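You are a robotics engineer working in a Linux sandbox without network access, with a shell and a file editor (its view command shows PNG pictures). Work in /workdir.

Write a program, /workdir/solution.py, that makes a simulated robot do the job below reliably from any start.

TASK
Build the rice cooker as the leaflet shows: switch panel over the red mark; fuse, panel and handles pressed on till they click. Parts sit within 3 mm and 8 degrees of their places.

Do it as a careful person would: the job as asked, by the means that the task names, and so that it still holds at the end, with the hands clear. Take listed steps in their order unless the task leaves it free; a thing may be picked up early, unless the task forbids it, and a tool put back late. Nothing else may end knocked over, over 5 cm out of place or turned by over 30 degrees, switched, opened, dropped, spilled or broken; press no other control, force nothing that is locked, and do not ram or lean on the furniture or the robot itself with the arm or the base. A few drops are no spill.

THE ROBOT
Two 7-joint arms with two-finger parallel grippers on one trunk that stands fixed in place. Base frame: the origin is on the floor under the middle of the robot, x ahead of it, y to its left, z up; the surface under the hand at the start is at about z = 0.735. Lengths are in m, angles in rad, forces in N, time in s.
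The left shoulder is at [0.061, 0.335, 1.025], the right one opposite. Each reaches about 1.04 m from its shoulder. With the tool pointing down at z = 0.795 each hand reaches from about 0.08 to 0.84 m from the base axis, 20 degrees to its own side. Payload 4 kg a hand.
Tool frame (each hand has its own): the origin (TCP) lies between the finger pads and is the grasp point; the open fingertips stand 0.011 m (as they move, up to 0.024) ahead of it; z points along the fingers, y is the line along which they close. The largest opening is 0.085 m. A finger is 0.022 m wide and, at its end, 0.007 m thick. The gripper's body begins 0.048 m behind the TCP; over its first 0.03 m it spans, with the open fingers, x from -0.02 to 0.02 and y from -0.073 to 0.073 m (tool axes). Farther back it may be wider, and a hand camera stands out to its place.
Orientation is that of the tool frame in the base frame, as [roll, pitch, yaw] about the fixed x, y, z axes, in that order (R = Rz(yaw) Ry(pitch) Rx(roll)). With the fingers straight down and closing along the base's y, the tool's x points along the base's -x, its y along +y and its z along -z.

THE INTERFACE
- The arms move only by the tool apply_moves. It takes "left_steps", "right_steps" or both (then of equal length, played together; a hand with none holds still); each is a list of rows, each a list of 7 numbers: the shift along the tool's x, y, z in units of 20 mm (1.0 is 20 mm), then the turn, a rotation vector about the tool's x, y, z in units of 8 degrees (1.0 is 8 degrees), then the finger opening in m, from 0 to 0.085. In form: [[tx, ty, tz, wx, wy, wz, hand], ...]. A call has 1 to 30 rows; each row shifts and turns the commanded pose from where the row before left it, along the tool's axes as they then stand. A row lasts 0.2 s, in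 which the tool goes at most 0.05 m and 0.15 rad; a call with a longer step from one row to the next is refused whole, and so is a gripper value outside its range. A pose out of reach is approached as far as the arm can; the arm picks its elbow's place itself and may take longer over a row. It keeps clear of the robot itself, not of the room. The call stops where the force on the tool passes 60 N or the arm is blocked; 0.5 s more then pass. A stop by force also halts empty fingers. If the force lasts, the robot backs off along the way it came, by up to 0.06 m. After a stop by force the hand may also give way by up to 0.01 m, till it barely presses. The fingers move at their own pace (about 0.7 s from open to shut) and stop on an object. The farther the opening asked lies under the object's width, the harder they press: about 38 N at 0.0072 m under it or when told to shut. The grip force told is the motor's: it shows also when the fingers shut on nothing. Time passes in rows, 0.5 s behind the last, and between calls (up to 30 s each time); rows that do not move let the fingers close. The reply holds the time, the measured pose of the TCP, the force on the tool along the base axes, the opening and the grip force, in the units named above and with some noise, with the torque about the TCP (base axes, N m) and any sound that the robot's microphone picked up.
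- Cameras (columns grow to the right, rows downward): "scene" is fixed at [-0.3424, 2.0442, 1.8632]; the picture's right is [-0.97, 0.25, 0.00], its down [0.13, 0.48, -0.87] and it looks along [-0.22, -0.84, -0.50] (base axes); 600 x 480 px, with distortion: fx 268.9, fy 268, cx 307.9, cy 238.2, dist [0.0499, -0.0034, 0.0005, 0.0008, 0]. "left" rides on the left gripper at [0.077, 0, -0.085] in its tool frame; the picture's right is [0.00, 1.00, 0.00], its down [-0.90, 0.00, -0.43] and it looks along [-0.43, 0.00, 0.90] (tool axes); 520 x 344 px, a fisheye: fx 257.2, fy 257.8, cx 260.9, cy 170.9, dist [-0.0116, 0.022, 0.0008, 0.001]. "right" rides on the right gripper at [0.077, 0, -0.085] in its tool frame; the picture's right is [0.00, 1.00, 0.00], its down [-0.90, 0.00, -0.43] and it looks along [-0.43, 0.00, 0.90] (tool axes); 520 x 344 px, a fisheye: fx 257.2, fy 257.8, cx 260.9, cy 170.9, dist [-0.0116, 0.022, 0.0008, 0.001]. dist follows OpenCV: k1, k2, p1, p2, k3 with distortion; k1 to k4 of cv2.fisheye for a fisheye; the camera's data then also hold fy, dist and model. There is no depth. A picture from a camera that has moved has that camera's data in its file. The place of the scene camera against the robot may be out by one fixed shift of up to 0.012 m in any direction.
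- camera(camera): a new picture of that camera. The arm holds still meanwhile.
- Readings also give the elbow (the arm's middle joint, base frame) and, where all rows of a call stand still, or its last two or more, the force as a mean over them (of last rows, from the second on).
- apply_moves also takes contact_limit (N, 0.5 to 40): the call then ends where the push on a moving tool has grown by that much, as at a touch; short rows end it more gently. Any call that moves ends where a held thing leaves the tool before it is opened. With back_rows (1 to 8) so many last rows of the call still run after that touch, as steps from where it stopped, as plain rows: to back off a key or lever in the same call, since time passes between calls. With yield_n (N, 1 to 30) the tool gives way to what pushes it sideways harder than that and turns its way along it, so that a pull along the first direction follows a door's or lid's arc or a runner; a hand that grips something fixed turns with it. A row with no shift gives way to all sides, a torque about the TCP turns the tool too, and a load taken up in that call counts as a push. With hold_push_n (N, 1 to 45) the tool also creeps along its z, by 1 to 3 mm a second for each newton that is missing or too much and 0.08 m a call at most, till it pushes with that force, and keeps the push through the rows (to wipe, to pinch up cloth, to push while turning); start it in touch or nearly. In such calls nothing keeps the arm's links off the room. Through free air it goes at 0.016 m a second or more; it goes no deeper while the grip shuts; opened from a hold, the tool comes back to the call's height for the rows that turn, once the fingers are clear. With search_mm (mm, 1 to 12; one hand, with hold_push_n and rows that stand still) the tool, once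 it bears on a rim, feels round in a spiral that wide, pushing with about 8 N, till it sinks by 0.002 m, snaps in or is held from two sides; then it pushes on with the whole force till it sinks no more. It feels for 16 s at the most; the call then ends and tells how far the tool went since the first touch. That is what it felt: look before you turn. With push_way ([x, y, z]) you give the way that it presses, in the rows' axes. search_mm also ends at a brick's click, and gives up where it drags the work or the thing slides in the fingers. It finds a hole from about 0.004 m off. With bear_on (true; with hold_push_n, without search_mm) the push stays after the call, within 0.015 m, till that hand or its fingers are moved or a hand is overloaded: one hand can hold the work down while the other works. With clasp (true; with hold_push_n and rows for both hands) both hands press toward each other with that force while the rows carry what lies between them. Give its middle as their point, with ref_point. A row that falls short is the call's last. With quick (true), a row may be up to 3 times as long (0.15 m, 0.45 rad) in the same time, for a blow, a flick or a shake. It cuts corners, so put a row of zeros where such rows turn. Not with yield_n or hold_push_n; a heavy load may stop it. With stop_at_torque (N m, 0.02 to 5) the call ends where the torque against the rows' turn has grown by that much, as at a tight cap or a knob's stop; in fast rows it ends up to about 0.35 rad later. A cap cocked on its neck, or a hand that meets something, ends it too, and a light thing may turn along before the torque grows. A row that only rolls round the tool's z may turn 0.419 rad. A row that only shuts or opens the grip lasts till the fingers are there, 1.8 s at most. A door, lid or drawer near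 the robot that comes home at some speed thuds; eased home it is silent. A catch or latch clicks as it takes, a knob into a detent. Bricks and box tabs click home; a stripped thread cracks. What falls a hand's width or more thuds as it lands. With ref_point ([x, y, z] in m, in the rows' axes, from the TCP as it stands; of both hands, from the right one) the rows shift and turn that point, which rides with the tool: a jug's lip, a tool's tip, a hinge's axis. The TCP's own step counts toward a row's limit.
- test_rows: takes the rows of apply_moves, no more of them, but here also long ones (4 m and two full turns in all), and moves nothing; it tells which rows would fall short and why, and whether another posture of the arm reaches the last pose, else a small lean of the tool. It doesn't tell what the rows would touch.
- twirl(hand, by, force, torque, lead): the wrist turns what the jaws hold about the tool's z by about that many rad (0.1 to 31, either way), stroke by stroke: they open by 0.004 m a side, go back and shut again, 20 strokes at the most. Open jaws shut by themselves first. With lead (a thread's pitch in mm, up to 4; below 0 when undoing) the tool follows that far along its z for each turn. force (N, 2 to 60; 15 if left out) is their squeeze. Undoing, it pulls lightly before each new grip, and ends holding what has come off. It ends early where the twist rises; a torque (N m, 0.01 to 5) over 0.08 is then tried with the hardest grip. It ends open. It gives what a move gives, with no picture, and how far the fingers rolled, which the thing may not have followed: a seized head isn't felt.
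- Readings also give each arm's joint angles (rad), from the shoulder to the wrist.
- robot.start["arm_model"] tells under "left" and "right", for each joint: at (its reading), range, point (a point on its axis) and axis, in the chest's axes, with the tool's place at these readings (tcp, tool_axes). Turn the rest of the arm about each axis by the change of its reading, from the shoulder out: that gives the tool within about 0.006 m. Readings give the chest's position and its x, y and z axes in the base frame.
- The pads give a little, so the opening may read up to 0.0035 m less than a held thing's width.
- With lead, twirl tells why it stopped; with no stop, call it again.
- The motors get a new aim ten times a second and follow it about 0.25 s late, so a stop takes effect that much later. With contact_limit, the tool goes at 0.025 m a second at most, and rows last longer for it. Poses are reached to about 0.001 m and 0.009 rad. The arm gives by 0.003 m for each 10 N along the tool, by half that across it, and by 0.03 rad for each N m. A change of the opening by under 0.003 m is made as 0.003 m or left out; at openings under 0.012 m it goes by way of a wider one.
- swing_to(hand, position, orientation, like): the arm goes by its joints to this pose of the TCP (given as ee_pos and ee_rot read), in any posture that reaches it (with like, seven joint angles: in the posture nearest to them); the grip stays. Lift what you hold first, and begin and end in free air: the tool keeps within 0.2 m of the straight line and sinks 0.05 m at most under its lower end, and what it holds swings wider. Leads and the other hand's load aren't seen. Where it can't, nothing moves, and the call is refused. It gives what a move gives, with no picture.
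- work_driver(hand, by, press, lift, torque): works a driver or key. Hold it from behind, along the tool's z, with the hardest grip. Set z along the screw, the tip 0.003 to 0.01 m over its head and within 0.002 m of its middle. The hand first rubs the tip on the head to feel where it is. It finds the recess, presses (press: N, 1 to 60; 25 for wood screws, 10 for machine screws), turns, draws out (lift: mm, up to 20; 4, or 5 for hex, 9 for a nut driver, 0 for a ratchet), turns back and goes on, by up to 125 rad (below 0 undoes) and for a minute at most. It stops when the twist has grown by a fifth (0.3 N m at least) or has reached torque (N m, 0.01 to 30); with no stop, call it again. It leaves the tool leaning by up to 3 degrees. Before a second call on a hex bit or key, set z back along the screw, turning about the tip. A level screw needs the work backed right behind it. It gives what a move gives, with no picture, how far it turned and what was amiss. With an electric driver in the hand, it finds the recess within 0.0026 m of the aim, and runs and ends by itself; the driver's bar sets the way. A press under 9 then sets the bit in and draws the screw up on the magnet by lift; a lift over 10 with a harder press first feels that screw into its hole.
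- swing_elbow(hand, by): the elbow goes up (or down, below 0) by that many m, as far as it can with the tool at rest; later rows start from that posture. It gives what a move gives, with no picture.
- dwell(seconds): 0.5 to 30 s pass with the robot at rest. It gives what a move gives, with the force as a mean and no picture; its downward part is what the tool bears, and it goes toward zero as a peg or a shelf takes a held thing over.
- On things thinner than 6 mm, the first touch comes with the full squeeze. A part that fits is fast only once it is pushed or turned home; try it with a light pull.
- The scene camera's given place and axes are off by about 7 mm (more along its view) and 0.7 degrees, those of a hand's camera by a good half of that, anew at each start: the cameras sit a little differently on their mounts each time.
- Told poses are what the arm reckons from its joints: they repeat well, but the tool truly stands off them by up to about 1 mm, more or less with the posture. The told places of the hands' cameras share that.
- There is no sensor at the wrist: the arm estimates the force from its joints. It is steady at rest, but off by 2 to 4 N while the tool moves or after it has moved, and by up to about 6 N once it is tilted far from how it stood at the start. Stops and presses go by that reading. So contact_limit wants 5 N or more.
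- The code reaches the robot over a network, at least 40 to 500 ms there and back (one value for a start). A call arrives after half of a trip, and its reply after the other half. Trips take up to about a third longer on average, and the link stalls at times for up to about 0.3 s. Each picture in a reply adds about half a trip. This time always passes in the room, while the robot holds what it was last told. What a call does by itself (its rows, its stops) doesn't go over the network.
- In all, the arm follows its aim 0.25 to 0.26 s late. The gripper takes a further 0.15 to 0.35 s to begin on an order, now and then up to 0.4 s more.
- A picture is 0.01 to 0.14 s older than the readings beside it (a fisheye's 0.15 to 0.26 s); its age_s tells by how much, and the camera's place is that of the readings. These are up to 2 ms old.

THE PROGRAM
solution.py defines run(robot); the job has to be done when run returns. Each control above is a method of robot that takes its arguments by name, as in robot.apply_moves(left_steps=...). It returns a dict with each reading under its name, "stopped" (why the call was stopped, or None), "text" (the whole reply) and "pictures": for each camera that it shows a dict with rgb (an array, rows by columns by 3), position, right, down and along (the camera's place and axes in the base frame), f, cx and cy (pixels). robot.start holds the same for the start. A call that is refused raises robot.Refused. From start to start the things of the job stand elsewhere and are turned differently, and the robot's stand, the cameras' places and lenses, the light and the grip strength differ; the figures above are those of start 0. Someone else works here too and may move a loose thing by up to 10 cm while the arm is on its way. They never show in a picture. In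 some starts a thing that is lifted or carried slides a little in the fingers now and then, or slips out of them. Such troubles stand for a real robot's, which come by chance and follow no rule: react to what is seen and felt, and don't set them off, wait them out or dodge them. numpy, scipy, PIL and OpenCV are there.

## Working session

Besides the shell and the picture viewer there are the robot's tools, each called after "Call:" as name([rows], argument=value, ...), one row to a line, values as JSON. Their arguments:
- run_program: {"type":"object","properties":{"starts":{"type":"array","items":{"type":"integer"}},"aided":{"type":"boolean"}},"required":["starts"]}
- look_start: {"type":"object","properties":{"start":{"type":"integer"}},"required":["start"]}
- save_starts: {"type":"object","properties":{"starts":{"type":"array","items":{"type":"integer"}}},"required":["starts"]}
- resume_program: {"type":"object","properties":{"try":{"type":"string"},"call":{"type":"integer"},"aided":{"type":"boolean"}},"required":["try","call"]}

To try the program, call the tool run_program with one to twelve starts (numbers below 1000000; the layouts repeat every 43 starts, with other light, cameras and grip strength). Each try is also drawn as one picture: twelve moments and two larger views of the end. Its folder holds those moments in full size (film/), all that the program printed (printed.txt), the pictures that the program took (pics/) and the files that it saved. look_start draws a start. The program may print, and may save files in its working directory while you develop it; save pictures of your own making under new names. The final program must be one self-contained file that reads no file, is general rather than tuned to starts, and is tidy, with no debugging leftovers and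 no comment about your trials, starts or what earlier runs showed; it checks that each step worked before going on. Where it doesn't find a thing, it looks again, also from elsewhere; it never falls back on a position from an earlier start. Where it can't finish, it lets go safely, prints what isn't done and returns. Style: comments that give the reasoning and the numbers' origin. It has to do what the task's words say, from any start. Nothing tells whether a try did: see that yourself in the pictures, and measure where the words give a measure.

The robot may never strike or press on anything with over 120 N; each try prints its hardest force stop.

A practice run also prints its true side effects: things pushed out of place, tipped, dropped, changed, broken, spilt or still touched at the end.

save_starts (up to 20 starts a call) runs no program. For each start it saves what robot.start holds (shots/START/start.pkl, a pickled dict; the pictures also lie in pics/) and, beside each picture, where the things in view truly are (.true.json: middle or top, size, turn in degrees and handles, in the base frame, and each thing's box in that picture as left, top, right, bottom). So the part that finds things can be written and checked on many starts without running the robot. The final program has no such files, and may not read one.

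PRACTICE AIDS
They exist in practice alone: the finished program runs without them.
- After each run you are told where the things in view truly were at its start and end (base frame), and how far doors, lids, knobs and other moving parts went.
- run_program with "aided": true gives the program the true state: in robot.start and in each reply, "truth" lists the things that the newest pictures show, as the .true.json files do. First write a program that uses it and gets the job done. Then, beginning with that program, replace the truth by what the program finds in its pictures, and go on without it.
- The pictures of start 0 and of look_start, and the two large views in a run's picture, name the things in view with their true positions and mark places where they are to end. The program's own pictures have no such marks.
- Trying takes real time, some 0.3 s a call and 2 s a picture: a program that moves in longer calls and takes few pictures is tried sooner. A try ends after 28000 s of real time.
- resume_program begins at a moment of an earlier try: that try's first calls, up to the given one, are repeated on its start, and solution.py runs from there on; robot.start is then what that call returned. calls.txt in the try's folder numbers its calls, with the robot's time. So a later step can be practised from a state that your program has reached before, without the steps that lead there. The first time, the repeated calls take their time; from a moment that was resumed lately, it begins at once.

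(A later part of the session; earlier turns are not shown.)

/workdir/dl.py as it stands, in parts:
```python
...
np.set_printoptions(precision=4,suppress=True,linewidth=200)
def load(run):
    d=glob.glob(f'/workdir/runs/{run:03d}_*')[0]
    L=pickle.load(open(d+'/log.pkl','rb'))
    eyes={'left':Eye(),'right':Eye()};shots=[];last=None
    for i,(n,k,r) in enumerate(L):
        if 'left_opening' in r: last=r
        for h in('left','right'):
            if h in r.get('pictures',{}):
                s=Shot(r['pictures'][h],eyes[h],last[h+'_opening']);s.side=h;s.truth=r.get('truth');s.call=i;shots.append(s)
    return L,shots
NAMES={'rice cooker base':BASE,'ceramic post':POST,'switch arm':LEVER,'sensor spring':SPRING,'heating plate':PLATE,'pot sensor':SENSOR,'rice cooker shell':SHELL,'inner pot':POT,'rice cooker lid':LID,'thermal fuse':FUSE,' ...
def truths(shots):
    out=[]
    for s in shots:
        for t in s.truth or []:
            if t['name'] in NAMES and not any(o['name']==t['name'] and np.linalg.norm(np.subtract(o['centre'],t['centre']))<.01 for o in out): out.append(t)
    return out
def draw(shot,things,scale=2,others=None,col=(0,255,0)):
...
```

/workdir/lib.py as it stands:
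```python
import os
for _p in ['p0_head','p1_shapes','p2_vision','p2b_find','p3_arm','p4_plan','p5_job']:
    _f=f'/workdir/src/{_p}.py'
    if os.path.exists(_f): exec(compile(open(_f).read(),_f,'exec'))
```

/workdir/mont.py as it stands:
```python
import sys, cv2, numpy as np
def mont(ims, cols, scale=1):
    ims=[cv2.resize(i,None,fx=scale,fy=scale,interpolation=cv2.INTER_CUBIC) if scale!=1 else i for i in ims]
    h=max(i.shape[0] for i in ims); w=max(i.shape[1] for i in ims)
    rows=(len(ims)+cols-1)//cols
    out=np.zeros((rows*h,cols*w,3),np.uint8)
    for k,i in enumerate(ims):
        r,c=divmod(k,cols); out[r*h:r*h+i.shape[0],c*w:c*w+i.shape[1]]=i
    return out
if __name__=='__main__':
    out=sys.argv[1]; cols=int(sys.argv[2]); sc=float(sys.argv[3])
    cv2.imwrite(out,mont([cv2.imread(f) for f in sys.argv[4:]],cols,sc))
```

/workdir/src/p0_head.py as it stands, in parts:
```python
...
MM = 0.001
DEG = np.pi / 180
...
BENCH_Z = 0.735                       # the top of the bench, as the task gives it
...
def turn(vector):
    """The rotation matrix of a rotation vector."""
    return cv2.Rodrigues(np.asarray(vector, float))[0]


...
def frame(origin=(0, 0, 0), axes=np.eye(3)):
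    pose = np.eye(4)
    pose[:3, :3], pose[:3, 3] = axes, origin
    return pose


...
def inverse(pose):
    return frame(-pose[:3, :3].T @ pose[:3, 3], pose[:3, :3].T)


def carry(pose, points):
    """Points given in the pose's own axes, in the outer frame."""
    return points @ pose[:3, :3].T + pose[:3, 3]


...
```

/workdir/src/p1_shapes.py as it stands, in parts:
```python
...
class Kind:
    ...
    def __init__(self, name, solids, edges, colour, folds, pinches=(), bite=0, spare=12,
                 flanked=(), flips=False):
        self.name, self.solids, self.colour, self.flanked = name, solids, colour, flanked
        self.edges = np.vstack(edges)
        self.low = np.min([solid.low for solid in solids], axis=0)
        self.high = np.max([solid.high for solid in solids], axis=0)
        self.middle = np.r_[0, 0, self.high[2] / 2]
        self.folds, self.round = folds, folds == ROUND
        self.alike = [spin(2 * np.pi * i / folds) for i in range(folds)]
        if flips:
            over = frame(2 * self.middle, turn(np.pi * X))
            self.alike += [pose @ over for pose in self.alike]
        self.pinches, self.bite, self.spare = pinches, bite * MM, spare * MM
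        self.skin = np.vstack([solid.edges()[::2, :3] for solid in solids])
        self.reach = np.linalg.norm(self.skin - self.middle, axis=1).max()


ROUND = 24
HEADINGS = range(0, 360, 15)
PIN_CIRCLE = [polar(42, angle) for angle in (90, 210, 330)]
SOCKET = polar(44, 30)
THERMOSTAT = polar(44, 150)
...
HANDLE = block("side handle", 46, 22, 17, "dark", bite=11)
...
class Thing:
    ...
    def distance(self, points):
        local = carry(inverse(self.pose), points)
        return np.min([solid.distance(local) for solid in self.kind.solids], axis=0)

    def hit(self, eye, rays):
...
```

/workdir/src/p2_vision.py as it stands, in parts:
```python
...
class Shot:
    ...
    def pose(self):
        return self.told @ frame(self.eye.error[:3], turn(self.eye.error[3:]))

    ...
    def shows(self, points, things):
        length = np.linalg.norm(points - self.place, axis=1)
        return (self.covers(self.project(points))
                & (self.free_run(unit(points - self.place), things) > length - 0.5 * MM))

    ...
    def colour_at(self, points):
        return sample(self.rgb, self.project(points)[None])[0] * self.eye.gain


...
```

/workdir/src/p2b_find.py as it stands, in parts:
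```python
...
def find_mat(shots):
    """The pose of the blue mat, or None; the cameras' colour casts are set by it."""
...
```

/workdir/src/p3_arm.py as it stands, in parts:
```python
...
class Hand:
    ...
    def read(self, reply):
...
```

Call:
run_program(starts=[0,3,4,5,14,15,17,18], aided=true)

```text
start 0: the program ran to its end; ended at 58 s after 28 calls; force stops 0; side effects: none; picture: runs/010_start0/film.png
truly, at the start (base frame, m): rice cooker base middle [0.624, -0.098, 0.748], turned -98.0 degrees; ceramic post middle [0.381, 0.036, 0.746], turned 8.0 degrees; ceramic post middle [0.437, 0.021, 0.746], turned 138.0 degrees; ceramic post middle [0.517, -0.238, 0.746], turned 51.0 degrees; switch arm middle [0.391, -0.163, 0.739], turned -162.0 degrees; sensor spring middle [0.651, -0.224, 0.741], turned 68.0 degrees; heating plate middle [0.386, 0.161, 0.745], turned -135.0 degrees; pot sensor middle [0.754, -0.191, 0.743], turned -153.0 degrees; rice cooker shell middle [0.608, 0.115, 0.785], turned -89.0 degrees; inner pot middle [0.715, -0.36, 0.78], turned -90.0 degrees; rice cooker lid middle [0.464, -0.358, 0.756], turned -97.0 degrees; thermal fuse middle [0.753, -0.069, 0.741], turned 67.0 degrees; switch panel middle [0.482, -0.07, 0.743], turned -115.0 degrees; side handle middle [0.373, -0.073, 0.744], turned -145.0 degrees; side handle middle [0.595, -0.263, 0.744], turned -42.0 degrees; steel thumb nut middle [0.535, 0.313, 0.741], turned -90.0 degrees
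truly, at the end (base frame, m): rice cooker base middle [0.624, -0.098, 0.748], turned -98.0 degrees; ceramic post middle [0.381, 0.036, 0.746], turned 8.0 degrees; ceramic post middle [0.437, 0.021, 0.746], turned 138.0 degrees; ceramic post middle [0.517, -0.238, 0.746], turned 51.0 degrees; switch arm middle [0.391, -0.163, 0.739], turned -162.0 degrees; sensor spring middle [0.651, -0.224, 0.741], turned 68.0 degrees; heating plate middle [0.386, 0.161, 0.745], turned -135.0 degrees; pot sensor middle [0.754, -0.191, 0.743], turned -153.0 degrees; rice cooker shell middle [0.608, 0.115, 0.785], turned -89.0 degrees; inner pot middle [0.715, -0.36, 0.78], turned -90.0 degrees; rice cooker lid middle [0.464, -0.358, 0.756], turned -97.0 degrees; thermal fuse middle [0.753, -0.069, 0.741], turned 67.0 degrees; switch panel middle [0.482, -0.07, 0.743], turned -115.0 degrees; side handle middle [0.373, -0.073, 0.744], turned -145.0 degrees; side handle middle [0.595, -0.263, 0.744], turned -42.0 degrees; steel thumb nut middle [0.48, 0.313, 0.741], turned -90.0 degrees

start 3: the program ran to its end; ended at 52 s after 28 calls; force stops 0; side effects: none; picture: runs/010_start3/film.png
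truly, at the start (base frame, m): rice cooker base middle [0.605, -0.081, 0.748], turned -96.0 degrees; ceramic post middle [0.447, -0.101, 0.746], turned 25.0 degrees; ceramic post middle [0.332, -0.259, 0.746], turned 54.0 degrees; ceramic post middle [0.48, -0.181, 0.746], turned 170.0 degrees; switch arm middle [0.358, -0.116, 0.739], turned -62.0 degrees; sensor spring middle [0.683, -0.25, 0.741], turned 24.0 degrees; heating plate middle [0.342, 0.119, 0.745], turned 111.0 degrees; pot sensor middle [0.433, -0.219, 0.743], turned 137.0 degrees; rice cooker shell middle [0.685, 0.155, 0.785], turned -82.0 degrees; inner pot middle [0.711, -0.359, 0.78], turned -89.0 degrees; rice cooker lid middle [0.528, -0.36, 0.756], turned -90.0 degrees; thermal fuse middle [0.732, -0.108, 0.741], turned -44.0 degrees; switch panel middle [0.658, -0.202, 0.763], turned 2.0 degrees; side handle middle [0.732, -0.18, 0.744], turned -162.0 degrees; side handle middle [0.547, -0.218, 0.744], turned -99.0 degrees; steel thumb nut middle [0.48, 0.313, 0.741], turned -90.0 degrees
truly, at the end (base frame, m): rice cooker base middle [0.605, -0.081, 0.748], turned -96.0 degrees; ceramic post middle [0.447, -0.101, 0.746], turned 25.0 degrees; ceramic post middle [0.332, -0.259, 0.746], turned 54.0 degrees; ceramic post middle [0.48, -0.181, 0.746], turned 170.0 degrees; switch arm middle [0.358, -0.116, 0.739], turned -62.0 degrees; sensor spring middle [0.683, -0.25, 0.741], turned 24.0 degrees; heating plate middle [0.342, 0.119, 0.745], turned 111.0 degrees; pot sensor middle [0.433, -0.219, 0.743], turned 137.0 degrees; rice cooker shell middle [0.685, 0.155, 0.785], turned -82.0 degrees; inner pot middle [0.711, -0.359, 0.78], turned -89.0 degrees; rice cooker lid middle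 [0.528, -0.36, 0.756], turned -90.0 degrees; thermal fuse middle [0.732, -0.108, 0.741], turned -44.0 degrees; switch panel middle [0.658, -0.202, 0.763], turned 2.0 degrees; side handle middle [0.732, -0.18, 0.744], turned -162.0 degrees; side handle middle [0.547, -0.218, 0.744], turned -99.0 degrees; steel thumb nut middle [0.48, 0.313, 0.741], turned -90.0 degrees

start 4: the program ran to its end; ended at 58 s after 30 calls; force stops 0; side effects: none; picture: runs/010_start4/film.png
truly, at the start (base frame, m): rice cooker base middle [0.659, -0.142, 0.748], turned -96.0 degrees; ceramic post middle [0.605, -0.006, 0.746], turned 8.0 degrees; ceramic post middle [0.523, -0.007, 0.746], turned -91.0 degrees; ceramic post middle [0.455, -0.049, 0.746], turned -43.0 degrees; switch arm middle [0.44, -0.19, 0.739], turned -30.0 degrees; heating plate middle [0.508, 0.124, 0.745], turned -146.0 degrees; pot sensor middle [0.81, -0.295, 0.743], turned 108.0 degrees; rice cooker shell middle [0.751, 0.08, 0.785], turned -90.0 degrees; inner pot middle [0.738, -0.428, 0.78], turned -95.0 degrees; rice cooker lid middle [0.463, -0.388, 0.756], turned -140.0 degrees; thermal fuse middle [0.799, -0.067, 0.741], turned -113.0 degrees; switch panel middle [0.517, -0.215, 0.743], turned 54.0 degrees; side handle middle [0.527, -0.118, 0.744], turned -25.0 degrees; side handle middle [0.732, -0.288, 0.744], turned 139.0 degrees; steel thumb nut middle [0.53, 0.263, 0.741], turned -90.0 degrees; steel thumb nut middle [0.585, 0.263, 0.741], turned -90.0 degrees
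truly, at the end (base frame, m): rice cooker base middle [0.659, -0.142, 0.748], turned -96.0 degrees; ceramic post middle [0.605, -0.006, 0.746], turned 8.0 degrees; ceramic post middle [0.523, -0.007, 0.746], turned -91.0 degrees; ceramic post middle [0.455, -0.049, 0.746], turned -43.0 degrees; switch arm middle [0.44, -0.19, 0.739], turned -30.0 degrees; sensor spring middle [0.792, -0.131, 0.741], turned 58.0 degrees; heating plate middle [0.508, 0.124, 0.745], turned -146.0 degrees; pot sensor middle [0.81, -0.295, 0.743], turned 108.0 degrees; rice cooker shell middle [0.751, 0.08, 0.785], turned -90.0 degrees; inner pot middle [0.738, -0.428, 0.78], turned -95.0 degrees; rice cooker lid middle [0.463, -0.388, 0.756], turned -140.0 degrees; thermal fuse middle [0.799, -0.067, 0.741], turned -113.0 degrees; switch panel middle [0.517, -0.215, 0.743], turned 54.0 degrees; side handle middle [0.527, -0.118, 0.744], turned -25.0 degrees; side handle middle [0.732, -0.288, 0.744], turned 139.0 degrees; steel thumb nut middle [0.53, 0.263, 0.741], turned -90.0 degrees

start 5: the program ran to its end; ended at 57 s after 28 calls; force stops 0; side effects: none; picture: runs/010_start5/film.png
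truly, at the start (base frame, m): rice cooker base middle [0.605, -0.099, 0.748], turned -90.0 degrees; ceramic post middle [0.44, -0.114, 0.746], turned 84.0 degrees; ceramic post middle [0.575, -0.228, 0.746], turned 152.0 degrees; ceramic post middle [0.45, 0.055, 0.746], turned 47.0 degrees; switch arm middle [0.364, -0.139, 0.739], turned 24.0 degrees; sensor spring middle [0.724, -0.015, 0.741], turned -44.0 degrees; heating plate middle [0.445, 0.185, 0.745], turned -67.0 degrees; pot sensor middle [0.745, -0.147, 0.743], turned -49.0 degrees; rice cooker shell middle [0.693, 0.14, 0.785], turned -92.0 degrees; inner pot middle [0.708, -0.368, 0.78], turned -91.0 degrees; rice cooker lid middle [0.354, -0.35, 0.756], turned 92.0 degrees; thermal fuse middle [0.536, 0.035, 0.741], turned 4.0 degrees; switch panel middle [0.72, -0.236, 0.743], turned 137.0 degrees; side handle middle [0.435, -0.018, 0.744], turned 13.0 degrees; side handle middle [0.508, -0.222, 0.744], turned -63.0 degrees; steel thumb nut middle [0.535, 0.313, 0.741], turned -90.0 degrees
truly, at the end (base frame, m): rice cooker base middle [0.605, -0.099, 0.748], turned -90.0 degrees; ceramic post middle [0.44, -0.114, 0.746], turned 84.0 degrees; ceramic post middle [0.575, -0.228, 0.746], turned 152.0 degrees; ceramic post middle [0.45, 0.055, 0.746], turned 47.0 degrees; switch arm middle [0.364, -0.139, 0.739], turned 24.0 degrees; sensor spring middle [0.724, -0.015, 0.741], turned -44.0 degrees; heating plate middle [0.445, 0.185, 0.745], turned -67.0 degrees; pot sensor middle [0.745, -0.147, 0.743], turned -49.0 degrees; rice cooker shell middle [0.693, 0.14, 0.785], turned -92.0 degrees; inner pot middle [0.708, -0.368, 0.78], turned -91.0 degrees; rice cooker lid middle [0.354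, -0.35, 0.756], turned 92.0 degrees; thermal fuse middle [0.536, 0.035, 0.741], turned 4.0 degrees; switch panel middle [0.72, -0.236, 0.743], turned 137.0 degrees; side handle middle [0.435, -0.018, 0.744], turned 13.0 degrees; side handle middle [0.508, -0.222, 0.744], turned -63.0 degrees; steel thumb nut middle [0.48, 0.313, 0.741], turned -90.0 degrees

start 14: the program ran to its end; ended at 52 s after 28 calls; force stops 0; side effects: none; picture: runs/010_start14/film.png
truly, at the start (base frame, m): rice cooker base middle [0.614, -0.205, 0.748], turned -90.0 degrees; ceramic post middle [0.498, -0.085, 0.746], turned 113.0 degrees; ceramic post middle [0.554, -0.322, 0.746], turned 152.0 degrees; ceramic post middle [0.501, -0.038, 0.746], turned -69.0 degrees; switch arm middle [0.482, -0.226, 0.739], turned 0.0 degrees; sensor spring middle [0.502, -0.141, 0.741], turned -49.0 degrees; heating plate middle [0.444, 0.093, 0.745], turned -3.0 degrees; pot sensor middle [0.658, -0.334, 0.743], turned 120.0 degrees; rice cooker shell middle [0.673, 0.048, 0.785], turned -93.0 degrees; inner pot middle [0.715, -0.46, 0.78], turned -90.0 degrees; rice cooker lid middle [0.535, -0.441, 0.756], turned -86.0 degrees; thermal fuse middle [0.757, -0.209, 0.741], turned -174.0 degrees; switch panel middle [0.409, -0.266, 0.743], turned -20.0 degrees; side handle middle [0.39, -0.179, 0.744], turned -18.0 degrees; side handle middle [0.383, -0.396, 0.744], turned 21.0 degrees; steel thumb nut middle [0.535, 0.213, 0.741], turned -90.0 degrees
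truly, at the end (base frame, m): rice cooker base middle [0.614, -0.205, 0.748], turned -90.0 degrees; ceramic post middle [0.498, -0.085, 0.746], turned 113.0 degrees; ceramic post middle [0.554, -0.322, 0.746], turned 152.0 degrees; ceramic post middle [0.501, -0.038, 0.746], turned -69.0 degrees; switch arm middle [0.482, -0.226, 0.739], turned 0.0 degrees; sensor spring middle [0.502, -0.141, 0.741], turned -49.0 degrees; heating plate middle [0.444, 0.093, 0.745], turned -3.0 degrees; pot sensor middle [0.658, -0.334, 0.743], turned 120.0 degrees; rice cooker shell middle [0.673, 0.048, 0.785], turned -93.0 degrees; inner pot middle [0.715, -0.46, 0.78], turned -90.0 degrees; rice cooker lid middle [0.535, -0.441, 0.756], turned -86.0 degrees; thermal fuse middle [0.757, -0.209, 0.741], turned -174.0 degrees; switch panel middle [0.409, -0.266, 0.743], turned -20.0 degrees; side handle middle [0.39, -0.179, 0.744], turned -18.0 degrees; side handle middle [0.383, -0.396, 0.744], turned 21.0 degrees; steel thumb nut middle [0.48, 0.213, 0.741], turned -90.0 degrees

start 15: the program ran to its end; ended at 59 s after 29 calls; force stops 0; side effects: none; picture: runs/010_start15/film.png
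truly, at the start (base frame, m): rice cooker base middle [0.621, -0.103, 0.748], turned -89.0 degrees; ceramic post middle [0.448, 0.011, 0.746], turned 86.0 degrees; ceramic post middle [0.543, 0.22, 0.746], turned -87.0 degrees; ceramic post middle [0.559, 0.182, 0.746], turned -36.0 degrees; switch arm middle [0.483, -0.255, 0.739], turned -4.0 degrees; sensor spring middle [0.757, -0.133, 0.741], turned -12.0 degrees; heating plate middle [0.443, 0.198, 0.745], turned -164.0 degrees; pot sensor middle [0.743, -0.233, 0.743], turned 13.0 degrees; rice cooker shell middle [0.701, 0.13, 0.785], turned -90.0 degrees; inner pot middle [0.693, -0.385, 0.78], turned -90.0 degrees; rice cooker lid middle [0.339, -0.332, 0.756], turned 101.0 degrees; thermal fuse middle [0.494, 0.013, 0.741], turned -24.0 degrees; switch panel middle [0.383, -0.135, 0.743], turned -33.0 degrees; side handle middle [0.599, -0.246, 0.744], turned 79.0 degrees; side handle middle [0.499, 0.063, 0.744], turned 121.0 degrees; steel thumb nut middle [0.535, 0.313, 0.741], turned -90.0 degrees
truly, at the end (base frame, m): rice cooker base middle [0.621, -0.103, 0.748], turned -89.0 degrees; ceramic post middle [0.448, 0.011, 0.746], turned 86.0 degrees; ceramic post middle [0.543, 0.22, 0.746], turned -87.0 degrees; ceramic post middle [0.559, 0.182, 0.746], turned -36.0 degrees; switch arm middle [0.483, -0.255, 0.739], turned -4.0 degrees; sensor spring middle [0.757, -0.133, 0.741], turned -12.0 degrees; heating plate middle [0.443, 0.198, 0.745], turned -164.0 degrees; pot sensor middle [0.743, -0.233, 0.743], turned 13.0 degrees; rice cooker shell middle [0.701, 0.13, 0.785], turned -90.0 degrees; inner pot middle [0.693, -0.385, 0.78], turned -90.0 degrees; rice cooker lid middle [0.339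, -0.332, 0.756], turned 101.0 degrees; thermal fuse middle [0.494, 0.013, 0.741], turned -24.0 degrees; switch panel middle [0.383, -0.135, 0.743], turned -33.0 degrees; side handle middle [0.599, -0.246, 0.744], turned 79.0 degrees; side handle middle [0.499, 0.063, 0.744], turned 121.0 degrees; steel thumb nut middle [0.48, 0.313, 0.741], turned -90.0 degrees

start 17: the program ran to its end; ended at 66 s after 29 calls; force stops 0; side effects: none; picture: runs/010_start17/film.png
truly, at the start (base frame, m): rice cooker base middle [0.666, -0.112, 0.748], turned -89.0 degrees; ceramic post middle [0.49, -0.132, 0.746], turned -75.0 degrees; ceramic post middle [0.651, -0.24, 0.746], turned 107.0 degrees; ceramic post middle [0.563, 0.143, 0.746], turned -20.0 degrees; switch arm middle [0.488, -0.205, 0.739], turned 100.0 degrees; sensor spring middle [0.542, -0.127, 0.741], turned 159.0 degrees; heating plate middle [0.405, 0.065, 0.745], turned 156.0 degrees; pot sensor middle [0.808, -0.206, 0.743], turned 136.0 degrees; rice cooker shell middle [0.751, 0.13, 0.785], turned -90.0 degrees; inner pot middle [0.752, -0.363, 0.78], turned -97.0 degrees; rice cooker lid middle [0.538, -0.362, 0.756], turned -171.0 degrees; thermal fuse middle [0.525, -0.068, 0.741], turned 157.0 degrees; switch panel middle [0.806, -0.077, 0.743], turned -43.0 degrees; side handle middle [0.403, -0.185, 0.744], turned 87.0 degrees; side handle middle [0.596, -0.233, 0.744], turned -101.0 degrees; steel thumb nut middle [0.53, 0.313, 0.741], turned -90.0 degrees
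truly, at the end (base frame, m): rice cooker base middle [0.666, -0.112, 0.748], turned -89.0 degrees; ceramic post middle [0.49, -0.132, 0.746], turned -75.0 degrees; ceramic post middle [0.651, -0.24, 0.746], turned 107.0 degrees; ceramic post middle [0.563, 0.143, 0.746], turned -20.0 degrees; switch arm middle [0.488, -0.205, 0.739], turned 100.0 degrees; sensor spring middle [0.542, -0.127, 0.741], turned 159.0 degrees; heating plate middle [0.405, 0.065, 0.745], turned 156.0 degrees; pot sensor middle [0.808, -0.206, 0.743], turned 136.0 degrees; rice cooker shell middle [0.751, 0.13, 0.785], turned -90.0 degrees; inner pot middle [0.752, -0.363, 0.78], turned -97.0 degrees; rice cooker lid middle [0.538, -0.362, 0.756], turned -171.0 degrees; thermal fuse middle [0.525, -0.068, 0.741], turned 157.0 degrees; switch panel middle [0.806, -0.077, 0.743], turned -43.0 degrees; side handle middle [0.403, -0.185, 0.744], turned 87.0 degrees; side handle middle [0.596, -0.233, 0.744], turned -101.0 degrees; steel thumb nut middle [0.53, 0.313, 0.741], turned -90.0 degrees

start 18: the program ran to its end; ended at 54 s after 29 calls; force stops 0; side effects: none; picture: runs/010_start18/film.png
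truly, at the start (base frame, m): rice cooker base middle [0.605, -0.125, 0.748], turned -88.0 degrees; ceramic post middle [0.413, -0.096, 0.746], turned 7.0 degrees; ceramic post middle [0.717, -0.147, 0.746], turned 165.0 degrees; ceramic post middle [0.629, 0.016, 0.746], turned 65.0 degrees; switch arm middle [0.356, -0.239, 0.739], turned -116.0 degrees; sensor spring middle [0.415, 0.001, 0.741], turned -160.0 degrees; heating plate middle [0.314, 0.062, 0.745], turned -93.0 degrees; pot sensor middle [0.705, 0.012, 0.743], turned 78.0 degrees; rice cooker shell middle [0.685, 0.152, 0.785], turned -85.0 degrees; inner pot middle [0.715, -0.36, 0.78], turned -90.0 degrees; rice cooker lid middle [0.513, -0.373, 0.756], turned -99.0 degrees; thermal fuse middle [0.721, -0.035, 0.741], turned 78.0 degrees; switch panel middle [0.538, 0.015, 0.743], turned 82.0 degrees; side handle middle [0.481, -0.137, 0.744], turned 14.0 degrees; side handle middle [0.451, -0.195, 0.744], turned -100.0 degrees; steel thumb nut middle [0.48, 0.313, 0.741], turned -90.0 degrees
truly, at the end (base frame, m): rice cooker base middle [0.605, -0.125, 0.748], turned -88.0 degrees; ceramic post middle [0.413, -0.096, 0.746], turned 7.0 degrees; ceramic post middle [0.717, -0.147, 0.746], turned 165.0 degrees; ceramic post middle [0.629, 0.016, 0.746], turned 65.0 degrees; switch arm middle [0.356, -0.239, 0.739], turned -116.0 degrees; sensor spring middle [0.415, 0.001, 0.741], turned -160.0 degrees; heating plate middle [0.314, 0.062, 0.745], turned -93.0 degrees; pot sensor middle [0.705, 0.012, 0.743], turned 78.0 degrees; rice cooker shell middle [0.685, 0.152, 0.785], turned -85.0 degrees; inner pot middle [0.715, -0.36, 0.78], turned -90.0 degrees; rice cooker lid middle [0.513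, -0.373, 0.756], turned -99.0 degrees; thermal fuse middle [0.721, -0.035, 0.741], turned 78.0 degrees; switch panel middle [0.538, 0.015, 0.743], turned 82.0 degrees; side handle middle [0.481, -0.137, 0.744], turned 14.0 degrees; side handle middle [0.451, -0.195, 0.744], turned -100.0 degrees; steel thumb nut middle [0.48, 0.313, 0.741], turned -90.0 degrees
```

```bash
cd /workdir && python - <<'EOF'
p='/workdir/src/p1_shapes.py'
s=open(p).read()
s=s.replace('''        self.reach = np.linalg.norm(self.skin - self.middle, axis=1).max()
''','''        self.reach = np.linalg.norm(self.skin - self.middle, axis=1).max()
        cloud = np.random.default_rng(0).uniform(self.low, self.high, (3000, 3))
        self.core = cloud[self.distance(cloud) < -0.5 * MM][:80]

    def distance(self, points):
        return np.min([solid.distance(points) for solid in self.solids], axis=0)
''')
s=s.replace('''        local = carry(inverse(self.pose), points)
        return np.min([solid.distance(local) for solid in self.kind.solids], axis=0)
''','''        return self.kind.distance(carry(inverse(self.pose), points))
''')
open(p,'w').write(s)
p='/workdir/dl.py'
s=open(p).read()
s=s.replace("def load(run):\n    d=glob.glob(f'/workdir/runs/{run:03d}_*')[0]","def load(run,start='*'):\n    d=glob.glob(f'/workdir/runs/{run:03d}_start{start}')[0]")
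s+='''
SURVEYS=[(9,2)]+[(10,s) for s in (0,3,4,5,14,15,17,18)]
def from_truth(t):
    k=NAMES[t['name']];yaw=t['yaw']*DEG;c=np.array(t['centre'])
    if k is HANDLE: yaw+=np.pi/2
    rest=turn(np.pi/2*X) if t['tilt']>45 else np.eye(3)
    ax=turn(yaw*Z)@rest
    return Thing(k,frame(c-ax@((k.low+k.high)/2),ax))
def on_bench(t):
    t.pose[2,3]+=BENCH_Z-carry(t.pose,t.kind.skin)[:,2].min();return t
'''
open(p,'w').write(s)
EOF
cat > tc.py <<'EOF'
from dl import *
import collections
R=collections.defaultdict(list)
for run,st in SURVEYS:
    L,shots=load(run,st); find_mat(shots[:2])
    T=[on_bench(from_truth(t)) for t in truths(shots)]
    for t in T:
        oth=[o for o in T if o is not t]
        for s in shots:
            pts=carry(t.pose,t.kind.core); ok=s.shows(pts,oth)
            if ok.mean()>.5 and np.linalg.norm(s.place-t.middle)<.42:
                c=np.median(s.colour_at(pts[ok]),0); R[t.kind.name].append(c)
    if st==2: cv2.imwrite('v/a.png',mont([draw(shots[i],T) for i in (2,3,6,9)],2))
for k,v in R.items():
    v=np.log(np.array(v)+4); f=np.c_[v[:,0]-v[:,1],v[:,1]-v[:,2],np.exp(v.max(1))]
    print(f'{k:15s}',len(v),'R/G',np.percentile(f[:,0],[0,5,50,95,100]).round(2),'G/B',np.percentile(f[:,1],[0,5,50,95,100]).round(2),'max',np.percentile(f[:,2],[0,5,50,95,100]).round())
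EOF
time python tc.py
```

```text
base            38 R/G [-0.07 -0.07 -0.05 -0.03 -0.02] G/B [-0.08 -0.07 -0.04 -0.02  0.  ] max [ 50.  58.  75. 102. 105.]
ceramic post    143 R/G [-0.21 -0.18 -0.07  0.06  0.12] G/B [-0.14 -0.12 -0.02  0.15  0.22] max [ 88. 111. 162. 224. 269.]
switch arm      48 R/G [-0.17 -0.13 -0.05  0.05  0.09] G/B [-0.16 -0.1   0.    0.17  0.21] max [ 98. 122. 152. 245. 261.]
sensor spring   44 R/G [-0.22 -0.18 -0.05  0.18  0.2 ] G/B [-0.05 -0.03  0.27  0.64  0.72] max [ 71.  77. 106. 136. 164.]
heating plate   24 R/G [-0.13 -0.12 -0.07 -0.05 -0.04] G/B [-0.13 -0.13 -0.06 -0.02  0.  ] max [159. 180. 260. 306. 325.]
pot sensor      32 R/G [-0.16 -0.11  0.03  0.18  0.21] G/B [-0.15 -0.13 -0.02  0.04  0.06] max [100. 117. 181. 220. 248.]
shell           38 R/G [-0.06 -0.05 -0.02  0.02  0.02] G/B [-0.01 -0.    0.07  0.12  0.14] max [100. 102. 139. 188. 189.]
inner pot       23 R/G [-0.17 -0.17 -0.13 -0.09 -0.07] G/B [-0.12 -0.11 -0.06 -0.02 -0.  ] max [46. 50. 61. 72. 72.]
lid             26 R/G [-0.13 -0.09 -0.05 -0.03 -0.03] G/B [-0.09 -0.07  0.03  0.07  0.08] max [137. 141. 169. 229. 296.]
thermal fuse    40 R/G [-0.1   0.04  0.28  0.46  0.51] G/B [0.06 0.13 0.35 0.67 0.74] max [108. 130. 199. 253. 271.]
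switch panel    51 R/G [0.25 0.34 0.91 1.04 1.06] G/B [-0.1  -0.06  0.04  0.1   0.11] max [103. 117. 185. 219. 239.]
side handle     100 R/G [-0.1  -0.08 -0.04 -0.02 -0.01] G/B [-0.08 -0.06 -0.03  0.01  0.03] max [ 50.  63.  79. 125. 151.]
real	0m5.398s
user	0m5.271s
sys	0m0.146s
```

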